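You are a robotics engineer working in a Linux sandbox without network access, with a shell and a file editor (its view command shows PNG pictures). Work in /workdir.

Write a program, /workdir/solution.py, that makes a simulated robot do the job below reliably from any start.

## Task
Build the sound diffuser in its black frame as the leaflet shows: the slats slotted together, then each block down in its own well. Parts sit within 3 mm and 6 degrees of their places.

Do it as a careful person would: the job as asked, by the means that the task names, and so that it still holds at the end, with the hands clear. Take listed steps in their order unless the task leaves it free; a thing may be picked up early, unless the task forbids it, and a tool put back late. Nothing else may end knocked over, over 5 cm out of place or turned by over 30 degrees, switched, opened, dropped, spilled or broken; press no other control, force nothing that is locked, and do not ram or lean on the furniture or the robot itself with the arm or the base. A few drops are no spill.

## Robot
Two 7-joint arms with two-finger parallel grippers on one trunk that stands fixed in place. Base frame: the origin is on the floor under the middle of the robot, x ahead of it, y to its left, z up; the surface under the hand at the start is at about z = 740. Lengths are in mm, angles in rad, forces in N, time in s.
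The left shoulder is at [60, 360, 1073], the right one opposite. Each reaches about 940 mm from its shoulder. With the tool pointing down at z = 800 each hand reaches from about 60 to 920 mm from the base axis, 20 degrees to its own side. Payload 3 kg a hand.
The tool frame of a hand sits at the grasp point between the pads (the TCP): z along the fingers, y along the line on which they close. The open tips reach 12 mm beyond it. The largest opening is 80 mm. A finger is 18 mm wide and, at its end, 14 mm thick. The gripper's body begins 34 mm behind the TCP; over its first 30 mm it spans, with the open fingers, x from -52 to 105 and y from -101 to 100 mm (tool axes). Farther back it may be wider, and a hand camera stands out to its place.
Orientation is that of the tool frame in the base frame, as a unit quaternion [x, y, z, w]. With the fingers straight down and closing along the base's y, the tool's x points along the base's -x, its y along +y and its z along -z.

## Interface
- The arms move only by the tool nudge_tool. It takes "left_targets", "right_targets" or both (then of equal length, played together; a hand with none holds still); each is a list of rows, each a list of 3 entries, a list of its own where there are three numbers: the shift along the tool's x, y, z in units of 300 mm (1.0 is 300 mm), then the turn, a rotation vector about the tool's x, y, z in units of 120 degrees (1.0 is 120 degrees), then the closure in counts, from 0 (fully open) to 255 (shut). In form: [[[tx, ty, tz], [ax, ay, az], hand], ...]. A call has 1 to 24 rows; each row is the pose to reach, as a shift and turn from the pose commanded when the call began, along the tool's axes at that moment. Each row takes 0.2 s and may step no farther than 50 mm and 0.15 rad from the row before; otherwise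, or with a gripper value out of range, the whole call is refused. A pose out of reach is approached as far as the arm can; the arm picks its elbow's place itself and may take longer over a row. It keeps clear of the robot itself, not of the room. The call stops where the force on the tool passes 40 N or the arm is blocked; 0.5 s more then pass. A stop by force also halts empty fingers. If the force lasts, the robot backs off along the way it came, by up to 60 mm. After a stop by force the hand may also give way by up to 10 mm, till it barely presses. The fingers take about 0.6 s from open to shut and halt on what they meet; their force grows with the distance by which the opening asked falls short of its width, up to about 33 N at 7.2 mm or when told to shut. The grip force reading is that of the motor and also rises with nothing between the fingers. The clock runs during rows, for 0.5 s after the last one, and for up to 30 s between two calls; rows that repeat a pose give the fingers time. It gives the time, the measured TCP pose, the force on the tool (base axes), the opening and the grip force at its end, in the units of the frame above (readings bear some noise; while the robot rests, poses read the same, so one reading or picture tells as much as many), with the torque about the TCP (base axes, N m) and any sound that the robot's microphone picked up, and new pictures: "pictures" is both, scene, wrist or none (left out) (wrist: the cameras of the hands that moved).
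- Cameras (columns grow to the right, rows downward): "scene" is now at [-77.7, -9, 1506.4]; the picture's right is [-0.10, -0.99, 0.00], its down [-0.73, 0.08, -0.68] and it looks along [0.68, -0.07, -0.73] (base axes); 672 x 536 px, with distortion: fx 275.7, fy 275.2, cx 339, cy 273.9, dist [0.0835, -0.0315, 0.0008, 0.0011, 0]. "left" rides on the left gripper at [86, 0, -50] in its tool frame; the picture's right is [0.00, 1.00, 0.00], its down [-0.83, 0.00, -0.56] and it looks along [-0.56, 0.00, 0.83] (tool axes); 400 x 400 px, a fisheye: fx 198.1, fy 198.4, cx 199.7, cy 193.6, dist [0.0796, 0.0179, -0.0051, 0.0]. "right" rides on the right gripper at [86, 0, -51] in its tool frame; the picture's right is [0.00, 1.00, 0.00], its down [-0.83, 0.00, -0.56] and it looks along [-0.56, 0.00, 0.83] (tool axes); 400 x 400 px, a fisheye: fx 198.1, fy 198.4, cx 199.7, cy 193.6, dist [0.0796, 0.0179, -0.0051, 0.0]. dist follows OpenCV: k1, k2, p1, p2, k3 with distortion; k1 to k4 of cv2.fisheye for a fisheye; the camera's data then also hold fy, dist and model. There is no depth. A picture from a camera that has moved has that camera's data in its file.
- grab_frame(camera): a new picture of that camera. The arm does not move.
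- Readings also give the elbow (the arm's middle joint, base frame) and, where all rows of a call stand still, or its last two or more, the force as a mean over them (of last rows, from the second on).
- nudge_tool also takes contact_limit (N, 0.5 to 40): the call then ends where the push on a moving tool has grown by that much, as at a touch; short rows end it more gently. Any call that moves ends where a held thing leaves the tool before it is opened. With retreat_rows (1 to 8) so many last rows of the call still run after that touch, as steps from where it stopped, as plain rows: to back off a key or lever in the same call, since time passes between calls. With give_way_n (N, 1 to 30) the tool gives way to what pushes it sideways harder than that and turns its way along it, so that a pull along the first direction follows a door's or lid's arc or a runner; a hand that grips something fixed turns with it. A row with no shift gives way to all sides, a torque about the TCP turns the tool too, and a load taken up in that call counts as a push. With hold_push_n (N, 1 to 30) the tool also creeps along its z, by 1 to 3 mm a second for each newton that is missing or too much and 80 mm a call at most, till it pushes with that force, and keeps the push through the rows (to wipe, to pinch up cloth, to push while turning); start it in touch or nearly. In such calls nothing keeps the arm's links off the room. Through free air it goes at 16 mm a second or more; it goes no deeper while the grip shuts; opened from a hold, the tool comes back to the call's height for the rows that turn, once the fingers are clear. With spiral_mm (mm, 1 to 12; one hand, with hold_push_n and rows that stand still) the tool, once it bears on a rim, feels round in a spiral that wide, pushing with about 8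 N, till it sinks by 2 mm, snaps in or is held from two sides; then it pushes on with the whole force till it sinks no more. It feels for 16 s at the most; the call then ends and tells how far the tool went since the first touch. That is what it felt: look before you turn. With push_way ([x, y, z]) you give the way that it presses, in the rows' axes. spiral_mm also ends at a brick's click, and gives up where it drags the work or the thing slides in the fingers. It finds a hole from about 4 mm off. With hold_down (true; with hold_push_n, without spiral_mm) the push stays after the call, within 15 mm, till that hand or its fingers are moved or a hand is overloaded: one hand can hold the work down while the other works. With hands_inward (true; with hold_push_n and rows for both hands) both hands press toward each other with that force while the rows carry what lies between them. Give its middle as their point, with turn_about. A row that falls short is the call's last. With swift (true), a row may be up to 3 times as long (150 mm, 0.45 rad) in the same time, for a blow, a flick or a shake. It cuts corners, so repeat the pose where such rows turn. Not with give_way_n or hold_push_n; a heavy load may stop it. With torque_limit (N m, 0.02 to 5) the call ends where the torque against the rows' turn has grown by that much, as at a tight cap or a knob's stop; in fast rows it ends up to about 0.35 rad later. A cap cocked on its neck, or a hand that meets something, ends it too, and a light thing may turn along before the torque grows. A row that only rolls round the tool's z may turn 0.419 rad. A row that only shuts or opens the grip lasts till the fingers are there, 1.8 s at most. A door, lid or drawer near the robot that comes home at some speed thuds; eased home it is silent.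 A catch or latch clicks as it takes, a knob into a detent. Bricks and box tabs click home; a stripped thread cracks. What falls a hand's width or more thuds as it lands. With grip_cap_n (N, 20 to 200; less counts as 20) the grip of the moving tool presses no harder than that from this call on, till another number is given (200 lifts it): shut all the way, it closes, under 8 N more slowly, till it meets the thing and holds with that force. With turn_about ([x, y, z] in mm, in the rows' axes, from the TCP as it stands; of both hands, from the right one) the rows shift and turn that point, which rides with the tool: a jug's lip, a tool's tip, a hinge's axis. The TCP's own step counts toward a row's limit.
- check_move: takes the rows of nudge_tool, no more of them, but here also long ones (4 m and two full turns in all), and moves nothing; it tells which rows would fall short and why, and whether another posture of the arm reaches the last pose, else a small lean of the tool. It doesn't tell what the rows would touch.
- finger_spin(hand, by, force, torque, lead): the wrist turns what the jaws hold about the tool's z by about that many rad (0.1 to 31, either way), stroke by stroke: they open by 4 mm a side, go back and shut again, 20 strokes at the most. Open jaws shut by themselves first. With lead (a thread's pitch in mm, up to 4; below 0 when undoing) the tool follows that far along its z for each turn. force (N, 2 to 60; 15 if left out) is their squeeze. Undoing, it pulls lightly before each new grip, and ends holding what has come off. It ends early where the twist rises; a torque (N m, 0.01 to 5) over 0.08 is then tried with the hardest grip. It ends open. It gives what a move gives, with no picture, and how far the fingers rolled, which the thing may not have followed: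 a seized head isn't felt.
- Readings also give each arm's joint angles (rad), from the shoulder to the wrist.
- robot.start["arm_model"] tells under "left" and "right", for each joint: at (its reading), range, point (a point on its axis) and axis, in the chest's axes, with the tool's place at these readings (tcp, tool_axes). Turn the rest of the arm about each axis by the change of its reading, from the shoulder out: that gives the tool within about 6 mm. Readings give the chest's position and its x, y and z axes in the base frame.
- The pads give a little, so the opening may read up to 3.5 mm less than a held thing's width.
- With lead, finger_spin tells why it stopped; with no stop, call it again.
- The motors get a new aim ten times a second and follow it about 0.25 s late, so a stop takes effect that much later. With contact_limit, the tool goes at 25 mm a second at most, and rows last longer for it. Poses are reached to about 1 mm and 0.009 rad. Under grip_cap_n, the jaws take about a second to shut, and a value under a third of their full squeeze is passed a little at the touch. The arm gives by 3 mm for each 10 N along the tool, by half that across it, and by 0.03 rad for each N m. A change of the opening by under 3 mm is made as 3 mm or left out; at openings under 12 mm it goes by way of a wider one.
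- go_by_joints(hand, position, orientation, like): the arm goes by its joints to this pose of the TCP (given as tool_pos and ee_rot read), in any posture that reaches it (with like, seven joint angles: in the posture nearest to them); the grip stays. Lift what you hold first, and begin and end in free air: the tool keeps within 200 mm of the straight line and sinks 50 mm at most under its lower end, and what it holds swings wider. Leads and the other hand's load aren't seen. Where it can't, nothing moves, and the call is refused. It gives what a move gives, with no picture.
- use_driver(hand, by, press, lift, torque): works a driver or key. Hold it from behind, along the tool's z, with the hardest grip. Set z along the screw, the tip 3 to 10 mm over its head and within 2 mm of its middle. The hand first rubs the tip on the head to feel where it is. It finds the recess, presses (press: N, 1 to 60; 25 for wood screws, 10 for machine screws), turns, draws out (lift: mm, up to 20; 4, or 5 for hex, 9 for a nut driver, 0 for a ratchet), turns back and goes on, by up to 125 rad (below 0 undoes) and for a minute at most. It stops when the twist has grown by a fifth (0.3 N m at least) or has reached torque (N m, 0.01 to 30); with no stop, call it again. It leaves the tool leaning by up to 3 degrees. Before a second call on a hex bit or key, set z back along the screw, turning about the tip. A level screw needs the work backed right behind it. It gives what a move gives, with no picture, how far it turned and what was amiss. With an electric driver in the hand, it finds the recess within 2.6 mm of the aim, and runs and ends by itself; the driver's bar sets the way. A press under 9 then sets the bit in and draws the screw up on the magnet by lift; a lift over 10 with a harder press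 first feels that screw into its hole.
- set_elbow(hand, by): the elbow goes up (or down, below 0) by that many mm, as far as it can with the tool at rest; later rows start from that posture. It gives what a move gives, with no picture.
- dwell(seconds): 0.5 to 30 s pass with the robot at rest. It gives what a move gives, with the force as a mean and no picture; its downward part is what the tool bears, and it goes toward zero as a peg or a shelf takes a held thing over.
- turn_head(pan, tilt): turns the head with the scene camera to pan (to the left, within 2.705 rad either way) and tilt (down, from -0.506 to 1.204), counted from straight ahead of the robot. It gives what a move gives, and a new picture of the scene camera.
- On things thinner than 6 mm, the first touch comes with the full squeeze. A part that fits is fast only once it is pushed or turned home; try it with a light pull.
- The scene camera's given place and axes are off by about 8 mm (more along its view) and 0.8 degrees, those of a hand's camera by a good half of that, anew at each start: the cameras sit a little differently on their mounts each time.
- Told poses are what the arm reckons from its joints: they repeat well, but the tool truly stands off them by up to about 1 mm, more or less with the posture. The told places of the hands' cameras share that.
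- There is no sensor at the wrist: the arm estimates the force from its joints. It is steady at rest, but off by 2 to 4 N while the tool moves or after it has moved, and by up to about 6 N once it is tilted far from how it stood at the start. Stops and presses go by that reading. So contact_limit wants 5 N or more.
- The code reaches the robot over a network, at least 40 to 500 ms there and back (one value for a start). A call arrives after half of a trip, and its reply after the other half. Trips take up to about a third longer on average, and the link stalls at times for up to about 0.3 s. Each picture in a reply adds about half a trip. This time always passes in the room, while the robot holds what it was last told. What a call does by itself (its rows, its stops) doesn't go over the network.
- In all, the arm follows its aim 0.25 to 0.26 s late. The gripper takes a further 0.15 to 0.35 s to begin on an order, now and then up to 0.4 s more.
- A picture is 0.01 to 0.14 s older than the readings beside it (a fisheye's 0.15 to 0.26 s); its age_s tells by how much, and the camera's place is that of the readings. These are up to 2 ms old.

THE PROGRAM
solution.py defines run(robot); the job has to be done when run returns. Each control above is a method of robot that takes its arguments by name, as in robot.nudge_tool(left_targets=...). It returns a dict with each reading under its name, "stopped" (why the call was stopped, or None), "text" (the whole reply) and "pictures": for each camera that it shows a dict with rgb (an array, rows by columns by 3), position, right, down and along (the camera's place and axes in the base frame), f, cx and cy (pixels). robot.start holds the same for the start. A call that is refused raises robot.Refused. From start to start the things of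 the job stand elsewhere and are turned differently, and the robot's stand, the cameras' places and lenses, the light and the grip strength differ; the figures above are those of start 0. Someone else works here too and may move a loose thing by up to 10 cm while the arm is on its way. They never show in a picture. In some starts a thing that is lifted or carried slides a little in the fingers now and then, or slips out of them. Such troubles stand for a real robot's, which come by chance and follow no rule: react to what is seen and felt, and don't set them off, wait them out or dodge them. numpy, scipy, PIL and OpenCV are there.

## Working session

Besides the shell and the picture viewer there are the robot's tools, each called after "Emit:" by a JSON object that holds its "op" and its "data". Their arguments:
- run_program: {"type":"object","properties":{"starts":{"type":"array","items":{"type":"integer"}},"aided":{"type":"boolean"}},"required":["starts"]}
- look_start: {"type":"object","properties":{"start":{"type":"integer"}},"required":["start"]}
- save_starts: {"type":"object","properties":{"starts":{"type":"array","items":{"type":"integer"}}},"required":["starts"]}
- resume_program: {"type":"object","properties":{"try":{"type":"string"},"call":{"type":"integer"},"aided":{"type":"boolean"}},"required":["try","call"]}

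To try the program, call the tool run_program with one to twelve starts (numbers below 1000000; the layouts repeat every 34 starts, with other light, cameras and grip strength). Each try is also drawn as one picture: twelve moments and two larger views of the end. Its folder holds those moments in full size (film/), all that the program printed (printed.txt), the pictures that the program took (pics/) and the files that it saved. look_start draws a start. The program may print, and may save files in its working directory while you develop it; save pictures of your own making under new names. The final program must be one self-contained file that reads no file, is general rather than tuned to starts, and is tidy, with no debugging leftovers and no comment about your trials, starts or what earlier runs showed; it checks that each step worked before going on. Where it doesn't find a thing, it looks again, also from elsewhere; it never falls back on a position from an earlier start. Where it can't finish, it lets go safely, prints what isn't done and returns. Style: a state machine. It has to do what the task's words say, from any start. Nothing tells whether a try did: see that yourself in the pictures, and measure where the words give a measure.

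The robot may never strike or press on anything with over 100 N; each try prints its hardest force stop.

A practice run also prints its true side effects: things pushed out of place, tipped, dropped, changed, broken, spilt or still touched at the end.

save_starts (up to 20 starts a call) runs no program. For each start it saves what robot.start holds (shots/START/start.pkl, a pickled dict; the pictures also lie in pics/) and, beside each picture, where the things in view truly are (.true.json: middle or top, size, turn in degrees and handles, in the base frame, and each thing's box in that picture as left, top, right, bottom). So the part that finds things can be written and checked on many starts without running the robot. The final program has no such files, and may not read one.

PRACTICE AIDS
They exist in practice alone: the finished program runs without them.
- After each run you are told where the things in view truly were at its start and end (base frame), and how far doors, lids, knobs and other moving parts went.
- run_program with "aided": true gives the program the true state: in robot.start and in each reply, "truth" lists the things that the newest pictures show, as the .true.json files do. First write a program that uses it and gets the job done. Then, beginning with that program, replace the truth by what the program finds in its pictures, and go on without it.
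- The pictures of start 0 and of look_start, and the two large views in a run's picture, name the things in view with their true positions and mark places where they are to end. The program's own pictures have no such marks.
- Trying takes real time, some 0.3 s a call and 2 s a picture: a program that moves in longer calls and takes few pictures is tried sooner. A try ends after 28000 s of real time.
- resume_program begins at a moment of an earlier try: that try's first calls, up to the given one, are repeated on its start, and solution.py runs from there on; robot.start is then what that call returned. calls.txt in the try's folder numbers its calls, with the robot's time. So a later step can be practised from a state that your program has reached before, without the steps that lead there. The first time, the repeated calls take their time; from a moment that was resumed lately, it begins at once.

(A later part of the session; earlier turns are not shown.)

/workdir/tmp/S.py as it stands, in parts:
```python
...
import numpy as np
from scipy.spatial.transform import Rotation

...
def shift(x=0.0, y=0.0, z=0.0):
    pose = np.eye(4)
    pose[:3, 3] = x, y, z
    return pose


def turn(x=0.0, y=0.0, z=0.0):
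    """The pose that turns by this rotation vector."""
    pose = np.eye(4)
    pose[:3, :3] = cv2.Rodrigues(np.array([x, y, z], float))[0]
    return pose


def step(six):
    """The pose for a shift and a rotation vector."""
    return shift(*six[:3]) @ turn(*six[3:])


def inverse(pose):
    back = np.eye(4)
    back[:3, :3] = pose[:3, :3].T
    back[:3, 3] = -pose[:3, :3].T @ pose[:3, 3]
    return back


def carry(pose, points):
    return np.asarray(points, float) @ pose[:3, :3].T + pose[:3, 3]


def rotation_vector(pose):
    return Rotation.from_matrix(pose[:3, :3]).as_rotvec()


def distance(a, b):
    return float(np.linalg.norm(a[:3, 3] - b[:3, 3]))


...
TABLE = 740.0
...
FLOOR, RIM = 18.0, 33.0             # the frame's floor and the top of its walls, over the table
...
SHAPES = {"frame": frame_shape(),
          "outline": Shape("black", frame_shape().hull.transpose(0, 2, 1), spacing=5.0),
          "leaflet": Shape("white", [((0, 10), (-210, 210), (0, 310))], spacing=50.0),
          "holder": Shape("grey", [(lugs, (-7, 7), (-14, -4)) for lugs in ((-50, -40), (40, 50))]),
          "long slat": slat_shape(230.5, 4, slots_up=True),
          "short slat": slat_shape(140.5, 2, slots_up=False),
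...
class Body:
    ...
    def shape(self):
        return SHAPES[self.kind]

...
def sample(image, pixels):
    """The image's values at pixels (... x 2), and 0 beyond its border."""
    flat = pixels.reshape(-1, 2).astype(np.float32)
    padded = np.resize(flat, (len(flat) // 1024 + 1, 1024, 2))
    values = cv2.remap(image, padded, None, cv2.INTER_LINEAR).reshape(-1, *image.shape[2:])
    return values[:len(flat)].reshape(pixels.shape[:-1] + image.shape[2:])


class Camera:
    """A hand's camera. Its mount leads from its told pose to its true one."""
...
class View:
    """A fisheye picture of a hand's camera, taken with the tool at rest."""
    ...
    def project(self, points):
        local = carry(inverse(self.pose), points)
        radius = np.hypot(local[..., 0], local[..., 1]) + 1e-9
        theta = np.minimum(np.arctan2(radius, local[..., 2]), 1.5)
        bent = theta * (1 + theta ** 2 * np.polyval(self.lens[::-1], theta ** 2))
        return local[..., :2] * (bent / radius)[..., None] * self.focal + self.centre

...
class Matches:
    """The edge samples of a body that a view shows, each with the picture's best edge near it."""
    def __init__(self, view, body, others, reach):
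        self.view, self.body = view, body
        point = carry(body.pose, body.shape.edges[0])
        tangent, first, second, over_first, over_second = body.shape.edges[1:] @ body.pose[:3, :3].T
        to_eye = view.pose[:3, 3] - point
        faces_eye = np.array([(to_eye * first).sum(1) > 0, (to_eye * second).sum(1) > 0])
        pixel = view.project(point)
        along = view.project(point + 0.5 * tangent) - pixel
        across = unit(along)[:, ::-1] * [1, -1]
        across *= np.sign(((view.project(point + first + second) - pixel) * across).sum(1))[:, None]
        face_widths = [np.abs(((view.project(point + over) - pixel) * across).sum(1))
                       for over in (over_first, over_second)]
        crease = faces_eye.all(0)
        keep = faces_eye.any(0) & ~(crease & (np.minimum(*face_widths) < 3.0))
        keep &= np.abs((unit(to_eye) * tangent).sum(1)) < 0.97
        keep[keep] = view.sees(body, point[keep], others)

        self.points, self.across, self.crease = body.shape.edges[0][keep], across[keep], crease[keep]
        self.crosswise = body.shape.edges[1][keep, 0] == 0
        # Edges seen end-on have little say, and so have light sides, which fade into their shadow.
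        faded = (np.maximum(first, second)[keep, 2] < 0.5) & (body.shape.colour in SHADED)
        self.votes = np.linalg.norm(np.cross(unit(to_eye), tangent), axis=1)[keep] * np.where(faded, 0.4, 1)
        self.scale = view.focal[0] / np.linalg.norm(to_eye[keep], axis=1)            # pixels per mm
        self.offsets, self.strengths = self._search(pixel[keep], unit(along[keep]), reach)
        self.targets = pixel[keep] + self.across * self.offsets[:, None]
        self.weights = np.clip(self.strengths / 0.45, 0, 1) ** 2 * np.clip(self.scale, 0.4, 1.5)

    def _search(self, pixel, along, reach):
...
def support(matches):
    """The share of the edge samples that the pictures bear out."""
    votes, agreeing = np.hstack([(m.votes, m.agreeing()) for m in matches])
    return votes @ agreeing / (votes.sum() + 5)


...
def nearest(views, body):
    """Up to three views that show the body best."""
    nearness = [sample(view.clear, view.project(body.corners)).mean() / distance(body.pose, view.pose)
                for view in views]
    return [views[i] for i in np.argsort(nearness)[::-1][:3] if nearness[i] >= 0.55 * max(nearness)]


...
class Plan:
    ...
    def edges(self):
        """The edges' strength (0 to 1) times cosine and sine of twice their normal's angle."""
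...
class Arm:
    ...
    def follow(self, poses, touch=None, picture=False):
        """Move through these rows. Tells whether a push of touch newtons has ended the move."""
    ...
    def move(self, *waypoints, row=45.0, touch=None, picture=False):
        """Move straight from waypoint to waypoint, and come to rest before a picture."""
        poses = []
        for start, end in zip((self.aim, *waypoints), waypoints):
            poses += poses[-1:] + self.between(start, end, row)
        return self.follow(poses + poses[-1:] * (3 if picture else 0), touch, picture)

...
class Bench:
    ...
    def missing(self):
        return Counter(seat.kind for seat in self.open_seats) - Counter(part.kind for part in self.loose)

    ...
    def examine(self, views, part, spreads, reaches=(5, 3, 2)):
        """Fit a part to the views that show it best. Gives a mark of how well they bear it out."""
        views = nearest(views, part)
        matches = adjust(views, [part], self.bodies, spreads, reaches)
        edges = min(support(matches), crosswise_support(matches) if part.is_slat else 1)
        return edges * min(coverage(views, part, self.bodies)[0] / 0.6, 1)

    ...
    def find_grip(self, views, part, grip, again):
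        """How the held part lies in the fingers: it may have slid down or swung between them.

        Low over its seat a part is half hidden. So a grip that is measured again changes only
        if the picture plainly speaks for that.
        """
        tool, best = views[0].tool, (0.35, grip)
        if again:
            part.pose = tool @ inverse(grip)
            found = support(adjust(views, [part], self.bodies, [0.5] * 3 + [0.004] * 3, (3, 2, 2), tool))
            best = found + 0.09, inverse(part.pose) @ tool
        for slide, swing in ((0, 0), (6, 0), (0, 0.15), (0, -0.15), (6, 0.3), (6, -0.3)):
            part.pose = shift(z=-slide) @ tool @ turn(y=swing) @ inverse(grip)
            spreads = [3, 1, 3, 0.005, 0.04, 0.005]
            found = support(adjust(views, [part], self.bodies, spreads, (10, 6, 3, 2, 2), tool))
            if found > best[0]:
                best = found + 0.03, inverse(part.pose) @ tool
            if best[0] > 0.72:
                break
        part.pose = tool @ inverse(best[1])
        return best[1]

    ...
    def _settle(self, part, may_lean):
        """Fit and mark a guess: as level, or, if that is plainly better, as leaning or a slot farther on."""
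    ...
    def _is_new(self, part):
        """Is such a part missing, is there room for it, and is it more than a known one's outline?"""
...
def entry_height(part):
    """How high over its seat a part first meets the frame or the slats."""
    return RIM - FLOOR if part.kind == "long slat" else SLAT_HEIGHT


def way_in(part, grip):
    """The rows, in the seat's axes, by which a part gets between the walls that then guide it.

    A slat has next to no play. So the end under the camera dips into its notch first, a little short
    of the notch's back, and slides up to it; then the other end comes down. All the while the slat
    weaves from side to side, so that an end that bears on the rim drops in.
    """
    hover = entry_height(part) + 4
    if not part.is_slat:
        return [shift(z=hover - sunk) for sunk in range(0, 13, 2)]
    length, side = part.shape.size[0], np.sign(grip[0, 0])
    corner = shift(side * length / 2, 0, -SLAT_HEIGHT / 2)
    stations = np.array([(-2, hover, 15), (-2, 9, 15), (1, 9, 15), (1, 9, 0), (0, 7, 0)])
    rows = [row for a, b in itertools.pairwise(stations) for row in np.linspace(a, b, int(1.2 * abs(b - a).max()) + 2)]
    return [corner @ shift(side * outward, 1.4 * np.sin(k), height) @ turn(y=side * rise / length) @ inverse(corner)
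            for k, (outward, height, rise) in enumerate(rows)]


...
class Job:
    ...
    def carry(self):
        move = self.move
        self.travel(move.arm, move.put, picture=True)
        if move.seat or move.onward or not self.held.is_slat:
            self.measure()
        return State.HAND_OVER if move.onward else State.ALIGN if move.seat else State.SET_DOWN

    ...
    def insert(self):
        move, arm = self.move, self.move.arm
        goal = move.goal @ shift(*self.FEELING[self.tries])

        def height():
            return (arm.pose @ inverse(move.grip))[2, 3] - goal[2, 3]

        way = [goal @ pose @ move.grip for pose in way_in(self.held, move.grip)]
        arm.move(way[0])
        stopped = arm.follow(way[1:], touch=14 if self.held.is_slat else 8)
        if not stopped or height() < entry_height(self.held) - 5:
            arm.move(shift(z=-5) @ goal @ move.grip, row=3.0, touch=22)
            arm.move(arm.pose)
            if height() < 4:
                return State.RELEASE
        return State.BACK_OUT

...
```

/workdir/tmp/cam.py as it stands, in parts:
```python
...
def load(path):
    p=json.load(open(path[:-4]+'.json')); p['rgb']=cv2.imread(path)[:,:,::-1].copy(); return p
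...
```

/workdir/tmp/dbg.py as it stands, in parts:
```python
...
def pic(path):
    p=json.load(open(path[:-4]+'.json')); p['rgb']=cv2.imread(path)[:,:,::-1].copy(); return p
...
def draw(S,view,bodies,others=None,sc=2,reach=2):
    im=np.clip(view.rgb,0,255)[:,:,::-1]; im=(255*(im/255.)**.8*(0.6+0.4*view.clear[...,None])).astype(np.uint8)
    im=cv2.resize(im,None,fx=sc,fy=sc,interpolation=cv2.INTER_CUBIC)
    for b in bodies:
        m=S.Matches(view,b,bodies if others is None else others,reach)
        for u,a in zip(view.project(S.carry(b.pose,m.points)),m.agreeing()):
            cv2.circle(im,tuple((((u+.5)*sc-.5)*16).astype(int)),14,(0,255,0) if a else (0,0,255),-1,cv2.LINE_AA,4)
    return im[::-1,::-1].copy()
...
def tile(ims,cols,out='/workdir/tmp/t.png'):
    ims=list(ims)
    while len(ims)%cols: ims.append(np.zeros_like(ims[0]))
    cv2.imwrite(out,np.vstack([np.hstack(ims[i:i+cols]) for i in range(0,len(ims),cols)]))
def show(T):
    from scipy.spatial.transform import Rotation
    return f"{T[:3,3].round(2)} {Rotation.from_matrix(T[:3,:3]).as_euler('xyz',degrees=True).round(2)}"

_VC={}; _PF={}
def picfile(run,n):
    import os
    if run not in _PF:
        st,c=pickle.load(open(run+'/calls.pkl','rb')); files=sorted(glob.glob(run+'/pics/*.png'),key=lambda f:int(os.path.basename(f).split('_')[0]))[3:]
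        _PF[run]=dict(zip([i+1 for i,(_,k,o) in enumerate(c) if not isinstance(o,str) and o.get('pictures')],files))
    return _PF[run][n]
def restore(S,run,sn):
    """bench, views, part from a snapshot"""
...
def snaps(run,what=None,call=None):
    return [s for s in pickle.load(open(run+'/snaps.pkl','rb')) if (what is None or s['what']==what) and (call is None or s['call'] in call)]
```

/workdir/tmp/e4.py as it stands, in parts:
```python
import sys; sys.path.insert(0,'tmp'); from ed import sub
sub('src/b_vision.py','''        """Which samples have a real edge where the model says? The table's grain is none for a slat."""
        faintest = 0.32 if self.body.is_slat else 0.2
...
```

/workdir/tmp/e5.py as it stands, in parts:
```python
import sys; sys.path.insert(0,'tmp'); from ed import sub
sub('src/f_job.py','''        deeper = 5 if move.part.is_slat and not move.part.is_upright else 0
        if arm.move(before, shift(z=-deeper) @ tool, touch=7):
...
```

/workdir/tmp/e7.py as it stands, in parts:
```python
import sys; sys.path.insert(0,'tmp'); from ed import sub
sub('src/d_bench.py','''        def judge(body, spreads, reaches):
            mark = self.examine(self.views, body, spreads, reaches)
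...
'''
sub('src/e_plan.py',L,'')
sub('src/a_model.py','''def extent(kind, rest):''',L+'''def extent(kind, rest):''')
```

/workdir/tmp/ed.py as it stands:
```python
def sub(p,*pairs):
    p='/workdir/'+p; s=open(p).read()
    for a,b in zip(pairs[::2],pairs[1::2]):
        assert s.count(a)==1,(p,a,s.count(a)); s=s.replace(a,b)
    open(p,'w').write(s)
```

View /workdir/tmp/t.png

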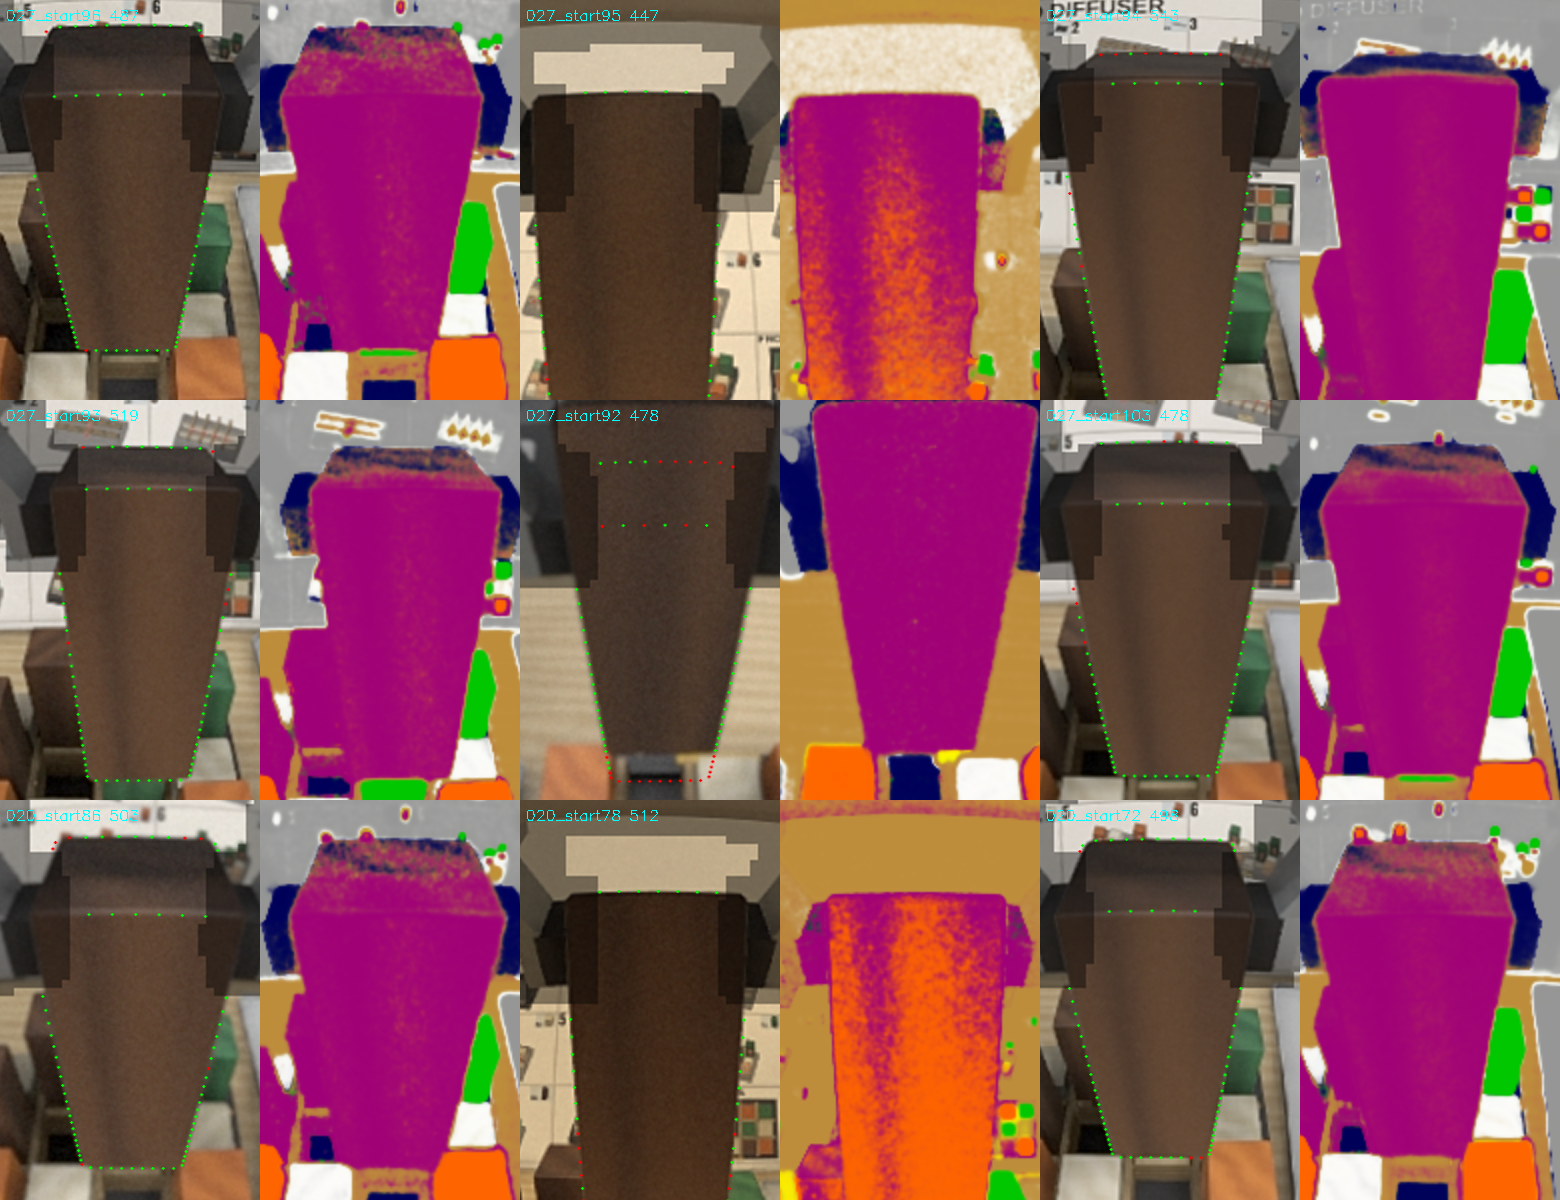

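```bash
cd /workdir && cat > tmp/t36.py <<'EOF'
# all first grip measurements of blocks, under variants of the match weights
import sys; sys.path.insert(0,'/workdir/tmp')
from dbg import *
import S,os,dbg
init=S.Matches.__init__
def variant(floor,crease_only):
    def f(s,*a):
        init(s,*a)
        fl=np.where(s.crease,floor,0 if crease_only else floor)
        s.weights=np.clip((s.strengths-fl)/(0.45-fl),0,1)**2*np.clip(s.scale,0.4,1.5)
    S.Matches.__init__=f
R=[]
for run in sorted(glob.glob('runs/02[0-7]*'))[::-1][int(sys.argv[1])::2]:
    if not os.path.exists(run+'/snaps.pkl'): continue
    last=None; all_=snaps(run)
    cams={}
    for sn in all_:
        if sn['what']=='parts' and not cams:
            for v in restore(S,run,sn)[1]: cams.setdefault(v.tag[1],[]).extend(v.camera.table_colours)
        if sn['what']!='grip' or 'block' not in sn['part'][0]: continue
        first=last is None or sn['call']-last>4; last=sn['call']
        if not first: continue
        (n,h),tool,op,mount=sn['views'][0]; cam=S.Camera(); cam.mount=mount; cam.table_colours=list(cams[h]); dbg._VC[run,n]=S.View(pic(picfile(run,n)),cam,tool,op); dbg._VC[run,n].tag=(n,h)
        out=[]
        for fl,co in ((0,1),(0.2,1),(0.27,1),(0.2,0)):
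            variant(fl,co); b,V,part=restore(S,run,sn); g=b.find_grip(V,part,sn['extra'],False)
            d=S.inverse(g)@sn['extra']; P=S.carry(S.inverse(g),[0,0,-part.shape.size[2]/2])-S.carry(S.inverse(sn['extra']),[0,0,-part.shape.size[2]/2])
            out.append([*(sn['extra'][:3,:3]@P),np.degrees(S.rotation_vector(d)[1]),S.support([S.Matches(V[0],part,b.bodies,2)])])
        R.append((run[5:],sn['call'],sn['part'][0],np.array(out)))
pickle.dump(R,open(f'tmp/t36_{sys.argv[1]}.pkl','wb'))
EOF
cat > tmp/t36b.py <<'EOF'
import pickle,numpy as np
np.set_printoptions(suppress=True,precision=2,linewidth=200)
R=sum((pickle.load(open(f'tmp/t36_{i}.pkl','rb')) for i in (0,1)),[])
for k in ('white','orange','green','brown'):
    A=np.array([r[3] for r in R if k in r[2]]); print(k,len(A))
    for j in range(A.shape[1]): print('   mean',A[:,j].mean(0),'mad',1.48*np.median(abs(A[:,j]-np.median(A[:,j],0)),0),'sd',A[:,j].std(0))
for r in R:
    if np.ptp(r[3][:,0])>0.9: print(r[:3],*[x for x in r[3]])
EOF
(OMP_NUM_THREADS=1 python3 tmp/t36.py 0 & OMP_NUM_THREADS=1 python3 tmp/t36.py 1; wait); python3 tmp/t36b.py
```

```text
white 63
   mean [ 0.55  0.26 -0.07  0.11  0.78] mad [1.13 0.71 0.82 0.52 0.04] sd [1.31 0.8  1.16 1.1  0.04]
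   mean [ 0.52  0.25 -0.05  0.2   0.78] mad [1.16 0.68 0.86 0.53 0.04] sd [1.31 0.78 1.15 1.   0.04]
   mean [ 0.51  0.26 -0.03  0.21  0.78] mad [1.09 0.69 0.8  0.54 0.04] sd [1.29 0.79 1.15 0.98 0.04]
   mean [ 0.47  0.24 -0.03  0.22  0.78] mad [1.07 0.67 0.88 0.5  0.04] sd [1.28 0.76 1.18 1.01 0.04]
orange 61
   mean [0.26 0.04 0.39 0.1  0.78] mad [0.63 0.36 0.63 0.63 0.07] sd [0.77 0.51 1.08 1.06 0.07]
   mean [0.25 0.01 0.42 0.15 0.78] mad [0.61 0.35 0.67 0.63 0.07] sd [0.78 0.52 1.08 1.07 0.07]
   mean [0.23 0.02 0.43 0.19 0.78] mad [0.6  0.37 0.65 0.5  0.09] sd [0.76 0.54 1.07 1.09 0.07]
   mean [0.23 0.01 0.49 0.11 0.78] mad [0.66 0.37 0.67 0.58 0.08] sd [0.76 0.51 1.1  1.07 0.08]
green 40
   mean [-0.14 -0.17  0.68  0.13  0.87] mad [0.68 0.44 0.57 0.62 0.02] sd [0.69 0.84 0.64 0.67 0.03]
   mean [-0.13 -0.11  0.67  0.08  0.87] mad [0.68 0.42 0.69 0.61 0.03] sd [0.69 0.78 0.65 0.66 0.03]
   mean [-0.13 -0.11  0.67  0.05  0.87] mad [0.67 0.39 0.7  0.72 0.02] sd [0.69 0.78 0.65 0.68 0.03]
   mean [-0.13 -0.11  0.67  0.08  0.87] mad [0.68 0.42 0.68 0.6  0.03] sd [0.69 0.78 0.65 0.66 0.03]
brown 56
   mean [-0.16  0.01  0.16 -0.31  0.8 ] mad [0.62 0.68 0.63 0.43 0.09] sd [2.69 0.52 1.31 1.82 0.09]
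   mean [-0.05  0.01  0.11 -0.32  0.8 ] mad [0.58 0.67 0.62 0.46 0.08] sd [2.72 0.54 1.73 1.83 0.09]
   mean [-0.11  0.01  0.31 -0.2   0.8 ] mad [0.55 0.68 0.63 0.47 0.08] sd [2.68 0.52 1.22 1.81 0.09]
   mean [-0.12  0.01  0.59 -0.26  0.79] mad [0.55 0.68 0.59 0.51 0.1 ] sd [2.07 0.52 2.24 1.45 0.08]
('027_start94', 146, 'white block') [2.15 1.   0.38 0.2  0.81] [2.12 1.   0.38 0.3  0.81] [2.13 1.   0.37 0.28 0.81] [-0.03  0.43  1.22  0.8   0.7 ]
('027_start94', 370, 'white block') [ 1.32  0.12  0.9  -1.5   0.69] [0.26 0.26 1.56 0.38 0.79] [0.28 0.25 1.53 0.38 0.79] [0.23 0.3  1.58 0.39 0.79]
('027_start92', 432, 'brown block') [ 0.57  0.26 -1.25 -0.01  0.65] [ 1.47  0.23 -0.92  1.24  0.6 ] [ 1.54  0.21 -0.78  1.29  0.6 ] [ 1.43  0.24 -0.87  1.22  0.61]
('027_start92', 468, 'brown block') [-1.37 -0.66 -3.11 -1.52  0.72] [ 0.2  -0.67  1.09 -0.12  0.69] [ 0.19 -0.67  1.08 -0.12  0.69] [ 0.2  -0.67  1.07 -0.11  0.69]
('027_start92', 478, 'brown block') [ 5.64  0.6  -4.72  4.4   0.58] [ 5.64  0.61 -4.72  4.42  0.58] [ 5.57  0.61 -4.77  4.37  0.58] [ 2.73  0.38 14.34  2.92  0.72]
('020_start71', 275, 'white block') [ 1.96  1.41 -0.64 -1.41  0.7 ] [ 1.93  1.41 -0.62 -1.35  0.71] [0.75 1.73 0.45 0.12 0.66] [0.93 1.66 0.2  0.2  0.76]
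('020_start71', 422, 'brown block') [-1.51  1.1  -1.02  1.32  0.61] [ 2.7   1.52 -8.8  -1.89  0.66] [-1.47  1.11 -1.01  1.29  0.61] [-1.47  1.11 -1.02  1.3   0.61]
('020_start71', 439, 'brown block') [-0.35  0.44  0.56 -0.14  0.66] [-0.35  0.44  0.56 -0.15  0.66] [-0.36  0.45  0.55 -0.16  0.66] [-2.16  0.47 -3.96 -1.84  0.68]
('020_start71', 450, 'brown block') [-18.41   0.46  -2.81 -12.26   0.69] [-18.43   0.46  -2.84 -12.26   0.69] [-18.43   0.46  -2.85 -12.27   0.69] [-13.87   0.65   4.69  -9.49   0.68]
('020_start69', 32, 'brown block') [-1.72 -0.4  -1.96 -2.28  0.69] [-1.87 -0.41 -2.26 -2.44  0.7 ] [-0.19 -0.35  0.35  0.33  0.66] [-1.87 -0.41 -2.27 -2.44  0.7 ]
```

```bash
cd /workdir && cp -r src tmp/src_ctx8 && sed -n 200,292p src/a_model.py && cat src/c_arm.py
```

```text
    mark: float = 0.0               # how well the pictures bore it out when it was found

    @property
    def shape(self):
        return SHAPES[self.kind]

    @property
    def is_slat(self):
        return self.kind.endswith("slat")

    @property
    def corners(self):
        return carry(self.pose, self.shape.corners)

    @property
    def solids(self):
        return solids(self.pose, self.shape.boxes)

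    @property
    def is_upright(self):
        return bool(self.pose[2, 2] > 0.7 or (self.pose[2, 2] < -0.7 and not self.is_slat))

    def equal_poses(self):
        """All poses that describe the part as it stands."""
        if self.is_slat:
            return [self.pose, self.pose @ turn(z=np.pi)]
        return [self.pose @ turn(x=flip) @ turn(z=k * np.pi / 2) for flip in (0, np.pi) for k in range(4)]


@dataclass(eq=False)
class Seat:
    """A place in the frame, with its pose in the frame's axes and the part that sits there."""
    kind: str
    name: str
    pose: np.ndarray
    part: Body = None


def make_seats():
    def seat(kind, name, x, y, yaw=0.0):
        return Seat(kind, f"{kind}, {name}", shift(x, y, FLOOR + SHAPES[kind].size[2] / 2) @ turn(z=yaw))

    seats = [seat("long slat", f"row {i + 1}", (0.5 - i) * PITCH, 0, np.pi / 2) for i in range(2)]
    seats += [seat("short slat", f"column {j + 1}", 0, (1.5 - j) * PITCH) for j in range(4)]
    seats += [seat(f"{colour} block", f"row {i + 1}, column {j + 1}", (1 - i) * PITCH, (2 - j) * PITCH)
              for i, row in enumerate(WELLS) for j, colour in enumerate(row) if colour]
    return sorted(seats, key=lambda s: STEPS.index(s.kind))


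def hand_boxes(opening):
    """The hand in its tool frame: first the fingers (6 boxes), then its body (3), then the rest."""
    boxes = []
    for width, (near, far), reach in ((9, (0, 14), (-9, 12)), (10, (7, 22), (-23, -9)),
                                      (11, (11, 26), (-34, -23))):
        boxes += [((-width, width), sorted((side * (opening / 2 + near), side * (opening / 2 + far))), reach)
                  for side in (-1, 1)]
    boxes += [((-19, 19), (-101, 101), (-50, -34)), ((-26, 26), (-103, 103), (-72, -50)),
              ((-33, 33), (-104, 104), (-125, -72)),
              ((-52, -26), (-22, 22), (-90, -50)),          # connector
              ((68, 105), (-15, 15), (-70, -31)),           # camera
              ((26, 80), (-8, 8), (-95, -52)),              # its bracket
              ((-58, 58), (-58, 58), (-265, -125))]         # wrist
    return np.array(boxes, float).transpose(0, 2, 1)


def crosses(start, ends, boxes, margin=0.0):
    """Which of the lines from start to ends pass through one of the boxes?"""
    way = ends - start
    way = np.where(np.abs(way) < 1e-9, 1e-9, way)[:, None]
    a, b = (boxes[:, 0] - margin - start) / way, (boxes[:, 1] + margin - start) / way
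    enter, leave = np.minimum(a, b).max(2), np.maximum(a, b).min(2)
    return ((enter < leave) & (enter < 1) & (leave > 0)).any(1)


def solids(pose, boxes):
    """Boxes at a pose, as rows of centre, three axes and half sizes."""
    rows = np.empty((len(boxes), 5, 3))
    rows[:, 0], rows[:, 1:4] = carry(pose, boxes.mean(1)), pose[:3, :3].T
    rows[:, 4] = (boxes[:, 1] - boxes[:, 0]) / 2
    return rows


def gaps(a, b):
    """For each pair of solids a lower bound of their distance, below 0 if they may overlap."""
    between = b[None, :, 0] - a[:, None, 0]
    cosines = np.abs(np.einsum("aik,bjk->abij", a[:, 1:4], b[:, 1:4]))
    along_a = (np.abs(np.einsum("aik,abk->abi", a[:, 1:4], between))
               - a[:, None, 4] - np.einsum("abij,bj->abi", cosines, b[:, 4]))
    along_b = (np.abs(np.einsum("bjk,abk->abj", b[:, 1:4], between))
               - b[None, :, 4] - np.einsum("abij,ai->abj", cosines, a[:, 4]))
    return np.maximum(along_a.max(2), along_b.max(2))


# ---------------------------------------------------------------------------------------------
# The arms
# ---------------------------------------------------------------------------------------------

class Dropped(Exception):
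    """The held part has left the fingers."""


class Blocked(Exception):
    """The arm has not got where it was sent."""


class OutOfReach(Blocked):
    """Its own joints have kept it from getting there."""


class Arm:
    """One arm with its hand and camera. aim is the tool's commanded pose, and pose its measured one."""
    UPPER_ARM, FOREARM, WRIST_OFFSET, HAND = 326.5, 392.5, 88.0, 207.0      # from the shoulder to the TCP
    YAW_RANGE = 145 * DEGREE
    ROWS = 22

    def __init__(self, robot, name):
        self.robot, self.name, self.camera = robot, name, Camera()
        self.side = 1 if name == "left" else -1
        self.shoulder = np.add(robot.start["chest position"], robot.start["arm_model"][name]["point"][0])
        self.home = shift(400, 440 * self.side, 1020) @ DOWN
        self._read(robot.start)
        self.aim, self.opening = self.pose, 80.0
        self.posture = robot.start[f"{name}_joint angles"]

    def _read(self, reply):
        self.reply = reply
        self.pose = shift(*reply[f"{self.name}_tool_pos"])
        self.pose[:3, :3] = Rotation.from_quat(reply[f"{self.name}_ee_rot"]).as_matrix()
        self.width = reply[f"{self.name}_gripper_width"]

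    def _wrist(self, pose):
        """The way from the shoulder to the wrist."""
        return pose[:3, 3] - self.HAND * pose[:3, 2] - self.shoulder

    def _easiest_yaw(self, pose):
        x, y, _ = self._wrist(pose)
        return np.arctan2(y, x) - self.side * np.pi / 4

    def _split(self, pose):
        """Position, yaw (as the wrist has to wind to it) and lean of a tool pose."""
        upright = pose @ DOWN
        yaw = np.arctan2(upright[1, 0] - upright[0, 1], upright[0, 0] + upright[1, 1])
        yaw += 2 * np.pi * np.round((self._easiest_yaw(pose) - yaw) / (2 * np.pi))
        return np.array([*pose[:3, 3], yaw, *rotation_vector(turn(z=-yaw) @ upright)[:2]])

    def spare_reach(self, pose):
        """By how many mm the arm could stretch farther; below 0 for a pose that it cannot take."""
        way, fingers = self._wrist(pose), pose[:3, 2]
        outward, (x, y) = np.hypot(*way[:2]), unit(way[:2])
        span = np.hypot(way @ fingers, np.linalg.norm(np.cross(way, fingers)) - self.WRIST_OFFSET)
        cosine = (self.FOREARM ** 2 + span ** 2 - self.UPPER_ARM ** 2) / (2 * self.FOREARM * span)
        forearm = np.arctan2(outward, -way[2]) - np.arccos(min(cosine, 1)) - 13 * DEGREE
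        # The wrist locks when it comes straight. So the fingers point lower than the forearm, or aside.
        bend = forearm - np.arctan2(fingers @ [x, y, 0], -fingers[2]) + abs(fingers @ [-y, x, 0]) / 2
        winding = abs(self._split(pose)[3] - self._easiest_yaw(pose))
        from_other_hand = np.hypot(*(pose[:2, 3] - self.home[:2, 3] * (1, -1)))
        return min(self.UPPER_ARM + self.FOREARM - span, outward - 260, from_other_hand - 270,
                   3 * bend / DEGREE + 20, 2 * (self.YAW_RANGE - winding) / DEGREE + 12)

    def winding(self, start, end):
        """How far the wrist has to turn from start to end."""
        return abs(self._split(end)[3] - self._split(start)[3])

    def between(self, start, end, row=45.0, row_turn=0.13):
        """The poses that lead from start to end, the end included."""
        a, b = self._split(start), self._split(end)
        count = int(max(distance(start, end) / row, (abs(b[3] - a[3]) + np.hypot(*(b - a)[4:])) / row_turn)) + 1
        return [shift(*v[:3]) @ turn(z=v[3]) @ turn(*v[4:]) @ DOWN for v in np.linspace(a, b, count + 1)[1:]]

    def _rows(self, poses):
        rows, rotation = [], np.zeros(3)
        for pose in poses:
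            way = inverse(self.aim) @ pose
            short = rotation_vector(way)
            rotation = min((short, short - 2 * np.pi * unit(short)), key=lambda r: np.linalg.norm(r - rotation))
            rows.append([(way[:3, 3] / 300).tolist(), (rotation / (120 * DEGREE)).tolist(),
                         round(255 * (1 - float(self.opening) / 80))])
        return {f"{self.name}_targets": rows}

    def can_pass(self, waypoints):
        """Does the robot itself find these poses in reach, one after the other?"""
        poses = [pose for start, end in zip((self.aim, *waypoints), waypoints)
                 for pose in self.between(start, end, row=400, row_turn=1.0)]
        try:
            return "fall short" not in self.robot.check_move(**self._rows(poses[-24:]))["text"]
        except self.robot.Refused:
            return False

    def _play(self, poses, **options):
        """One call. Tells whether its contact limit has ended it."""
        self._read(self.robot.nudge_tool(**self._rows(poses), **options))
        stopped = self.reply["stopped"]
        if not stopped:
            self.aim = poses[-1]
            return False
        if "as much as was asked" in stopped:
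            line = [pose for start, end in zip((self.aim, *poses), poses)
                    for pose in self.between(start, end, row=0.3, row_turn=0.003)]
            self.aim = min(line, key=lambda pose: distance(pose, self.pose) + 100 * angle(pose, self.pose))
            return True
        self.aim = self.pose
        if "left the tool" in stopped:
            self._read(self.robot.nudge_tool(**self._rows([self.aim] * 6)))
            if self.width < 2.5:
                raise Dropped("the part has slipped from the fingers")
            raise Blocked("the part has turned between the fingers")
        raise Blocked(f"the {self.name} arm was {stopped}")

    def _make_good(self, **options):
        """In free air the readings tell whether the reckoned aim still holds, since rows are relative."""
        target, error = self.aim, inverse(self.aim) @ self.pose
        if distance(target, self.pose) < 2.5 and angle(target, self.pose) < 0.02:
            self.aim = target @ step(0.25 * np.append(error[:3, 3], rotation_vector(error)))
            return
        self.aim = self.pose
        self._play(self.between(self.aim, target)[:self.ROWS - 3] + [target] * 3, **options)
        if distance(target, self.pose) > 4 or angle(target, self.pose) > 0.05:
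            self.aim = self.pose
            raise OutOfReach(f"the {self.name} arm falls short")

    def follow(self, poses, touch=None, picture=False):
        """Move through these rows. Tells whether a push of touch newtons has ended the move."""
        for first in range(0, len(poses), self.ROWS):
            batch, options = poses[first:first + self.ROWS], {"contact_limit": touch} if touch else {}
            if picture and first + self.ROWS >= len(poses):
                options["pictures"] = "wrist"
            length = distance(self.aim, batch[-1])
            if self._play(batch, **options):
                return True
            if not touch and length > 15:
                self._make_good(**options)
        return False

    def move(self, *waypoints, row=45.0, touch=None, picture=False):
        """Move straight from waypoint to waypoint, and come to rest before a picture."""
        poses = []
        for start, end in zip((self.aim, *waypoints), waypoints):
            poses += poses[-1:] + self.between(start, end, row)
        return self.follow(poses + poses[-1:] * (3 if picture else 0), touch, picture)

    @property
    def elbow_drift(self):
        """How far the elbow has swung out of the upright plane through shoulder and wrist."""
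        x, y = unit(self._wrist(self.pose)[:2])
        return abs((self.reply[f"{self.name}_elbow"] - self.shoulder) @ [-y, x, 0])

    def go_home(self):
        """Park beside the work, with the elbow up again. An arm that has wound itself up backs out first."""
        for tool in (self.home, self.aim):
            with suppress(OutOfReach):
                self.move(tool)
            with suppress(self.robot.Refused):
                if self.elbow_drift > 60 or distance(self.aim, self.home) > 30:
                    self._read(self.robot.go_by_joints(hand=self.name, position=self.home[:3, 3].tolist(),
                                                       orientation=[0.0, 1.0, 0.0, 0.0], like=self.posture))
                    self.aim = self.pose
                return
        raise Blocked(f"the {self.name} arm finds no way home")

    def set_opening(self, opening):
        self.opening = opening
        self.follow([self.aim] * 2)

    def view(self):
        """What the camera shows now."""
        pictures = self.reply.get("pictures") or self.robot.grab_frame(camera=self.name)["pictures"]
        return View(pictures[self.name], self.camera, self.pose, self.width)
```

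```bash
cd /workdir && python3 - <<'EOF'
import sys; sys.path.insert(0,'tmp')
from ed import sub
sub('src/b_vision.py','''        self.weights = np.clip(self.strengths / 0.45, 0, 1) ** 2 * np.clip(self.scale, 0.4, 1.5)
''','''        grain = 0.27 * self.crease * body.kind.endswith("block")        # a block's own grain makes such edges
        self.weights = np.clip((self.strengths - grain) / (0.45 - grain), 0, 1) ** 2 * np.clip(self.scale, 0.4, 1.5)
''')
sub('src/d_bench.py','''for slide, swing in ((0, 0), (6, 0), (0, 0.15), (0, -0.15), (6, 0.3), (6, -0.3)):''',
 '''for slide, swing in ((0, 0), (6, 0), (0, 0.15), (0, -0.15), (6, 0.3), (6, -0.3), (-8, 0), (-16, 0)):''',
 '''it may have slid down or swung between them.''','''it may have slid or swung between them.''')
sub('src/e_plan.py','''        return [shift(z=hover - sunk) for sunk in range(0, 13, 2)]''','''        return [shift(z=height) for height in np.linspace(hover, 5, 19)]''')
sub('src/f_job.py','''        way = [goal @ pose @ move.grip for pose in way_in(self.held, move.grip)]
        arm.move(way[0])
        stopped = arm.follow(way[1:], touch=14 if self.held.is_slat else 8)
        if not stopped or height() < entry_height(self.held) - 5:
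            arm.move(shift(z=-5) @ goal @ move.grip, row=3.0, touch=22)
''','''        # A slat may need a push once it is past the last edge. A block would only slide in the fingers.
        touch, push, last_edge = (14, 22, entry_height(self.held)) if self.held.is_slat else (9, 12, RIM - FLOOR)
        way = [goal @ pose @ move.grip for pose in way_in(self.held, move.grip)]
        arm.move(way[0])
        if not arm.follow(way[1:], touch=touch) or height() < last_edge - 5:
            arm.move(shift(z=-5) @ goal @ move.grip, row=3.0, touch=push)
''')
open('src/b_vision.py','a').write('''
class Space:
    """What the views show at all heights: a grid that is near 1 where all of them see a colour."""
    CELL = 7.0

    def __init__(self, views, middle, colour, blocks):
        self.origin = np.array([middle[0] - 350, middle[1] - 560, TABLE])
        points = self.origin + self.CELL * np.moveaxis(np.indices((90, 160, 22)), 0, -1)
        coloured, total = 0, 0.1
        for view in views:
            depths = np.full_like(view.clear, 1e4)          # up to the known blocks, which hide what is behind
            for away, block in sorted(((distance(view.pose, block.pose), block) for block in blocks), key=lambda b: -b[0]):
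                cv2.fillConvexPoly(depths, cv2.convexHull(view.project(block.corners).astype(np.int32)), away - 25)
            pixels, away = view.project(points), np.linalg.norm(points - view.pose[:3, 3], axis=-1)
            weight = sample(view.clear, pixels) * (away < sample(depths, pixels)) * np.minimum(250 / away, 1.5) ** 2
            coloured, total = coloured + weight * sample(view.shares[colour], pixels), total + weight
        self.grid = (coloured / total) ** 3

    def fillings(self, shape, count):
        """The poses, however slanted, in which the shape best fills the thickest patches."""
        random, thick = np.random.default_rng(0), ndimage.uniform_filter(self.grid, 5, mode="constant")
        peaks = np.argwhere((thick == ndimage.maximum_filter(thick, 9)) & (thick > 0.25))
        inside = shape.edges[0][::5] * (1 - 6 / shape.size)
        for peak in sorted(peaks, key=lambda peak: -thick[tuple(peak)])[:count]:
            best = np.append(self.origin + self.CELL * peak, np.zeros(3))[None]
            for spread in np.geomspace(1, 0.1, 8):
                tried = np.resize(best, (1500, 6)) + spread * random.normal(0, (10, 10, 10, 1, 1, 1), (1500, 6)) * (1, 1, 1, spread, spread, spread)
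                points = tried[:, None, :3] + inside @ Rotation.from_rotvec(-tried[:, 3:]).as_matrix()
                filled = ndimage.map_coordinates(self.grid, ((points - self.origin) / self.CELL).T, order=1).mean(0)
                best = tried[np.argsort(-filled)[:15]]
            yield step(best[0]), filled.max()

''')
sub('src/a_model.py','from scipy.spatial','from scipy import ndimage\nfrom scipy.spatial')
EOF
sh tmp/build.sh; cat > tmp/t37.py <<'EOF'
# Space guesses for a survey snapshot
import sys; sys.path.insert(0,'/workdir/tmp')
from dbg import *
import S
ims=[]
for a in sys.argv[1:]:
    run,call=a.split(':'); run='runs/'+run; call=int(call)
    sn=[s for s in snaps(run) if s['what']=='parts' and s['call']<=call][-1]; b,V,_=restore(S,run,sn); b.views=V
    b.loose = [p for p in b.loose if b.examine(V,p,b.NUDGED)>0.55]
    for kind in b.missing:
        if 'slat' in kind: continue
        t=time.time(); sp=S.Space(V,b.frame.pose[:2,3],S.SHAPES[kind].colour,[p for p in b.seated+b.loose if not p.is_slat])
        for pose,f in sp.fillings(S.SHAPES[kind],b.missing[kind]+2):
            print(a,kind,show(pose),'axis',pose[:3,2],round(f,2),f'{time.time()-t:.1f}s')
            g=S.Body(kind,pose); 
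            for v in S.nearest(V,g)[:2]: ims.append(cv2.resize(draw(S,v,[g],b.bodies),(500,500)))
            for r in (0,0.52,-0.52):
                g=S.Body(kind,pose@S.turn(z=r)); b._settle(g,True); print('     ->',show(g.pose),round(g.mark,2),b._is_new(g))
tile(ims[:12],4)
EOF
rm -f tmp/t.png; python3 tmp/t37.py 027_start92:418 027_start92:500  027_start92:514
```

```text
1934 solution.py
027_start92:418 brown block [647.65 -39.08 790.49] [ 45.18 -18.79 -72.19] axis [-0.74 -0.    0.67] 0.7 0.3s
     -> [647.35 -40.08 790.39] [ 45.18 -18.79 -74.46] 0.35 False
     -> [647.45 -38.23 789.84] [ 26.15 -38.41 -37.99] 0.31 False
     -> [648.63 -38.61 790.4 ] [ 48.07   3.1  -92.71] 0.35 False
027_start92:418 brown block [749.08 191.69 860.68] [  39.07    6.45 -123.26] axis [-0.57  0.27  0.77] 0.26 0.5s
     -> [749.36 189.06 860.68] [  39.07    6.46 -126.85] 0.09 False
     -> [747.74 191.11 860.62] [  37.84  -12.33 -100.43] 0.09 False
     -> [748.1  191.11 857.87] [  34.1    28.37 -147.43] 0.09 False
027_start92:418 brown block [763.61 367.62 840.46] [-87.68  29.96   7.9 ] axis [-0.12  0.99  0.04] 0.23 0.6s
     -> [762.83 366.55 840.41] [-87.68  29.96   4.63] 0.07 False
     -> [766.91 367.04 840.43] [-86.01  59.71   8.96] 0.09 False
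     -> [770.41 367.04 840.69] [-87.99   0.18   5.4 ] 0.1 False
027_start92:500 brown block [517.25 -88.52 784.72] [   2.77  -48.56 -176.26] axis [0.74 0.1  0.66] 0.68 0.3s
     -> [517.45 -90.35 787.54] [ 17.47 -50.58 166.44] 0.74 False
     -> [518.57 -86.03 782.6 ] [ -14.97  -50.76 -152.59] 0.44 False
     -> [517.46 -90.35 787.52] [ 17.55 -50.56 166.32] 0.72 False
027_start92:500 brown block [566.87 -62.47 810.52] [-65.99  25.25 -50.39] axis [0.81 0.45 0.37] 0.54 0.5s
     -> [565.9  -62.89 810.69] [-65.99  25.26 -52.5 ] 0.28 False
     -> [568.1  -65.08 813.05] [-55.32  53.23 -30.45] 0.2 False
     -> [569.25 -62.73 810.7 ] [-68.39  -2.31 -59.33] 0.2 False
027_start92:500 brown block [601.52 -16.17 852.13] [ 69.92  24.13 -45.65] axis [-0.57 -0.76  0.31] 0.43 0.7s
     -> [602.85 -16.65 851.51] [ 69.93  24.13 -45.82] 0.25 False
     -> [600.   -16.66 852.31] [ 71.69  -4.08 -35.7 ] 0.26 False
     -> [601.89 -17.57 853.88] [ 63.73  42.22 -58.37] 0.3 False
027_start92:514 brown block [518.78 -89.76 785.49] [-9.79 51.98 -5.71] axis [0.79 0.09 0.61] 0.65 0.7s
     -> [517.42 -90.39 787.48] [-17.7   50.53 -13.76] 0.77 False
     -> [518.81 -86.06 782.92] [15.17 50.89 27.65] 0.41 False
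     -> [517.43 -90.39 787.45] [-17.77  50.51 -13.86] 0.77 False
027_start92:514 brown block [620.11 -22.48 813.7 ] [-27.58  37.78  66.3 ] axis [-0.21  0.68  0.7 ] 0.4 1.0s
     -> [620.1  -22.54 813.57] [-27.58  37.78  65.8 ] 0.34 False
     -> [620.75 -22.45 813.27] [ -1.08  45.52 104.55] 0.41 False
     -> [621.11 -19.2  813.74] [-41.59  20.48  39.34] 0.35 False
027_start92:514 brown block [574.74 -57.74 814.41] [ 71.82 -10.11 134.26] axis [0.72 0.62 0.31] 0.52 1.3s
     -> [573.47 -58.87 814.  ] [ 71.83 -10.11 131.23] 0.27 False
     -> [574.31 -57.55 814.34] [ 67.03 -38.11 145.64] 0.24 False
     -> [574.89 -57.95 814.43] [ 71.14  18.2  122.8 ] 0.24 False
```

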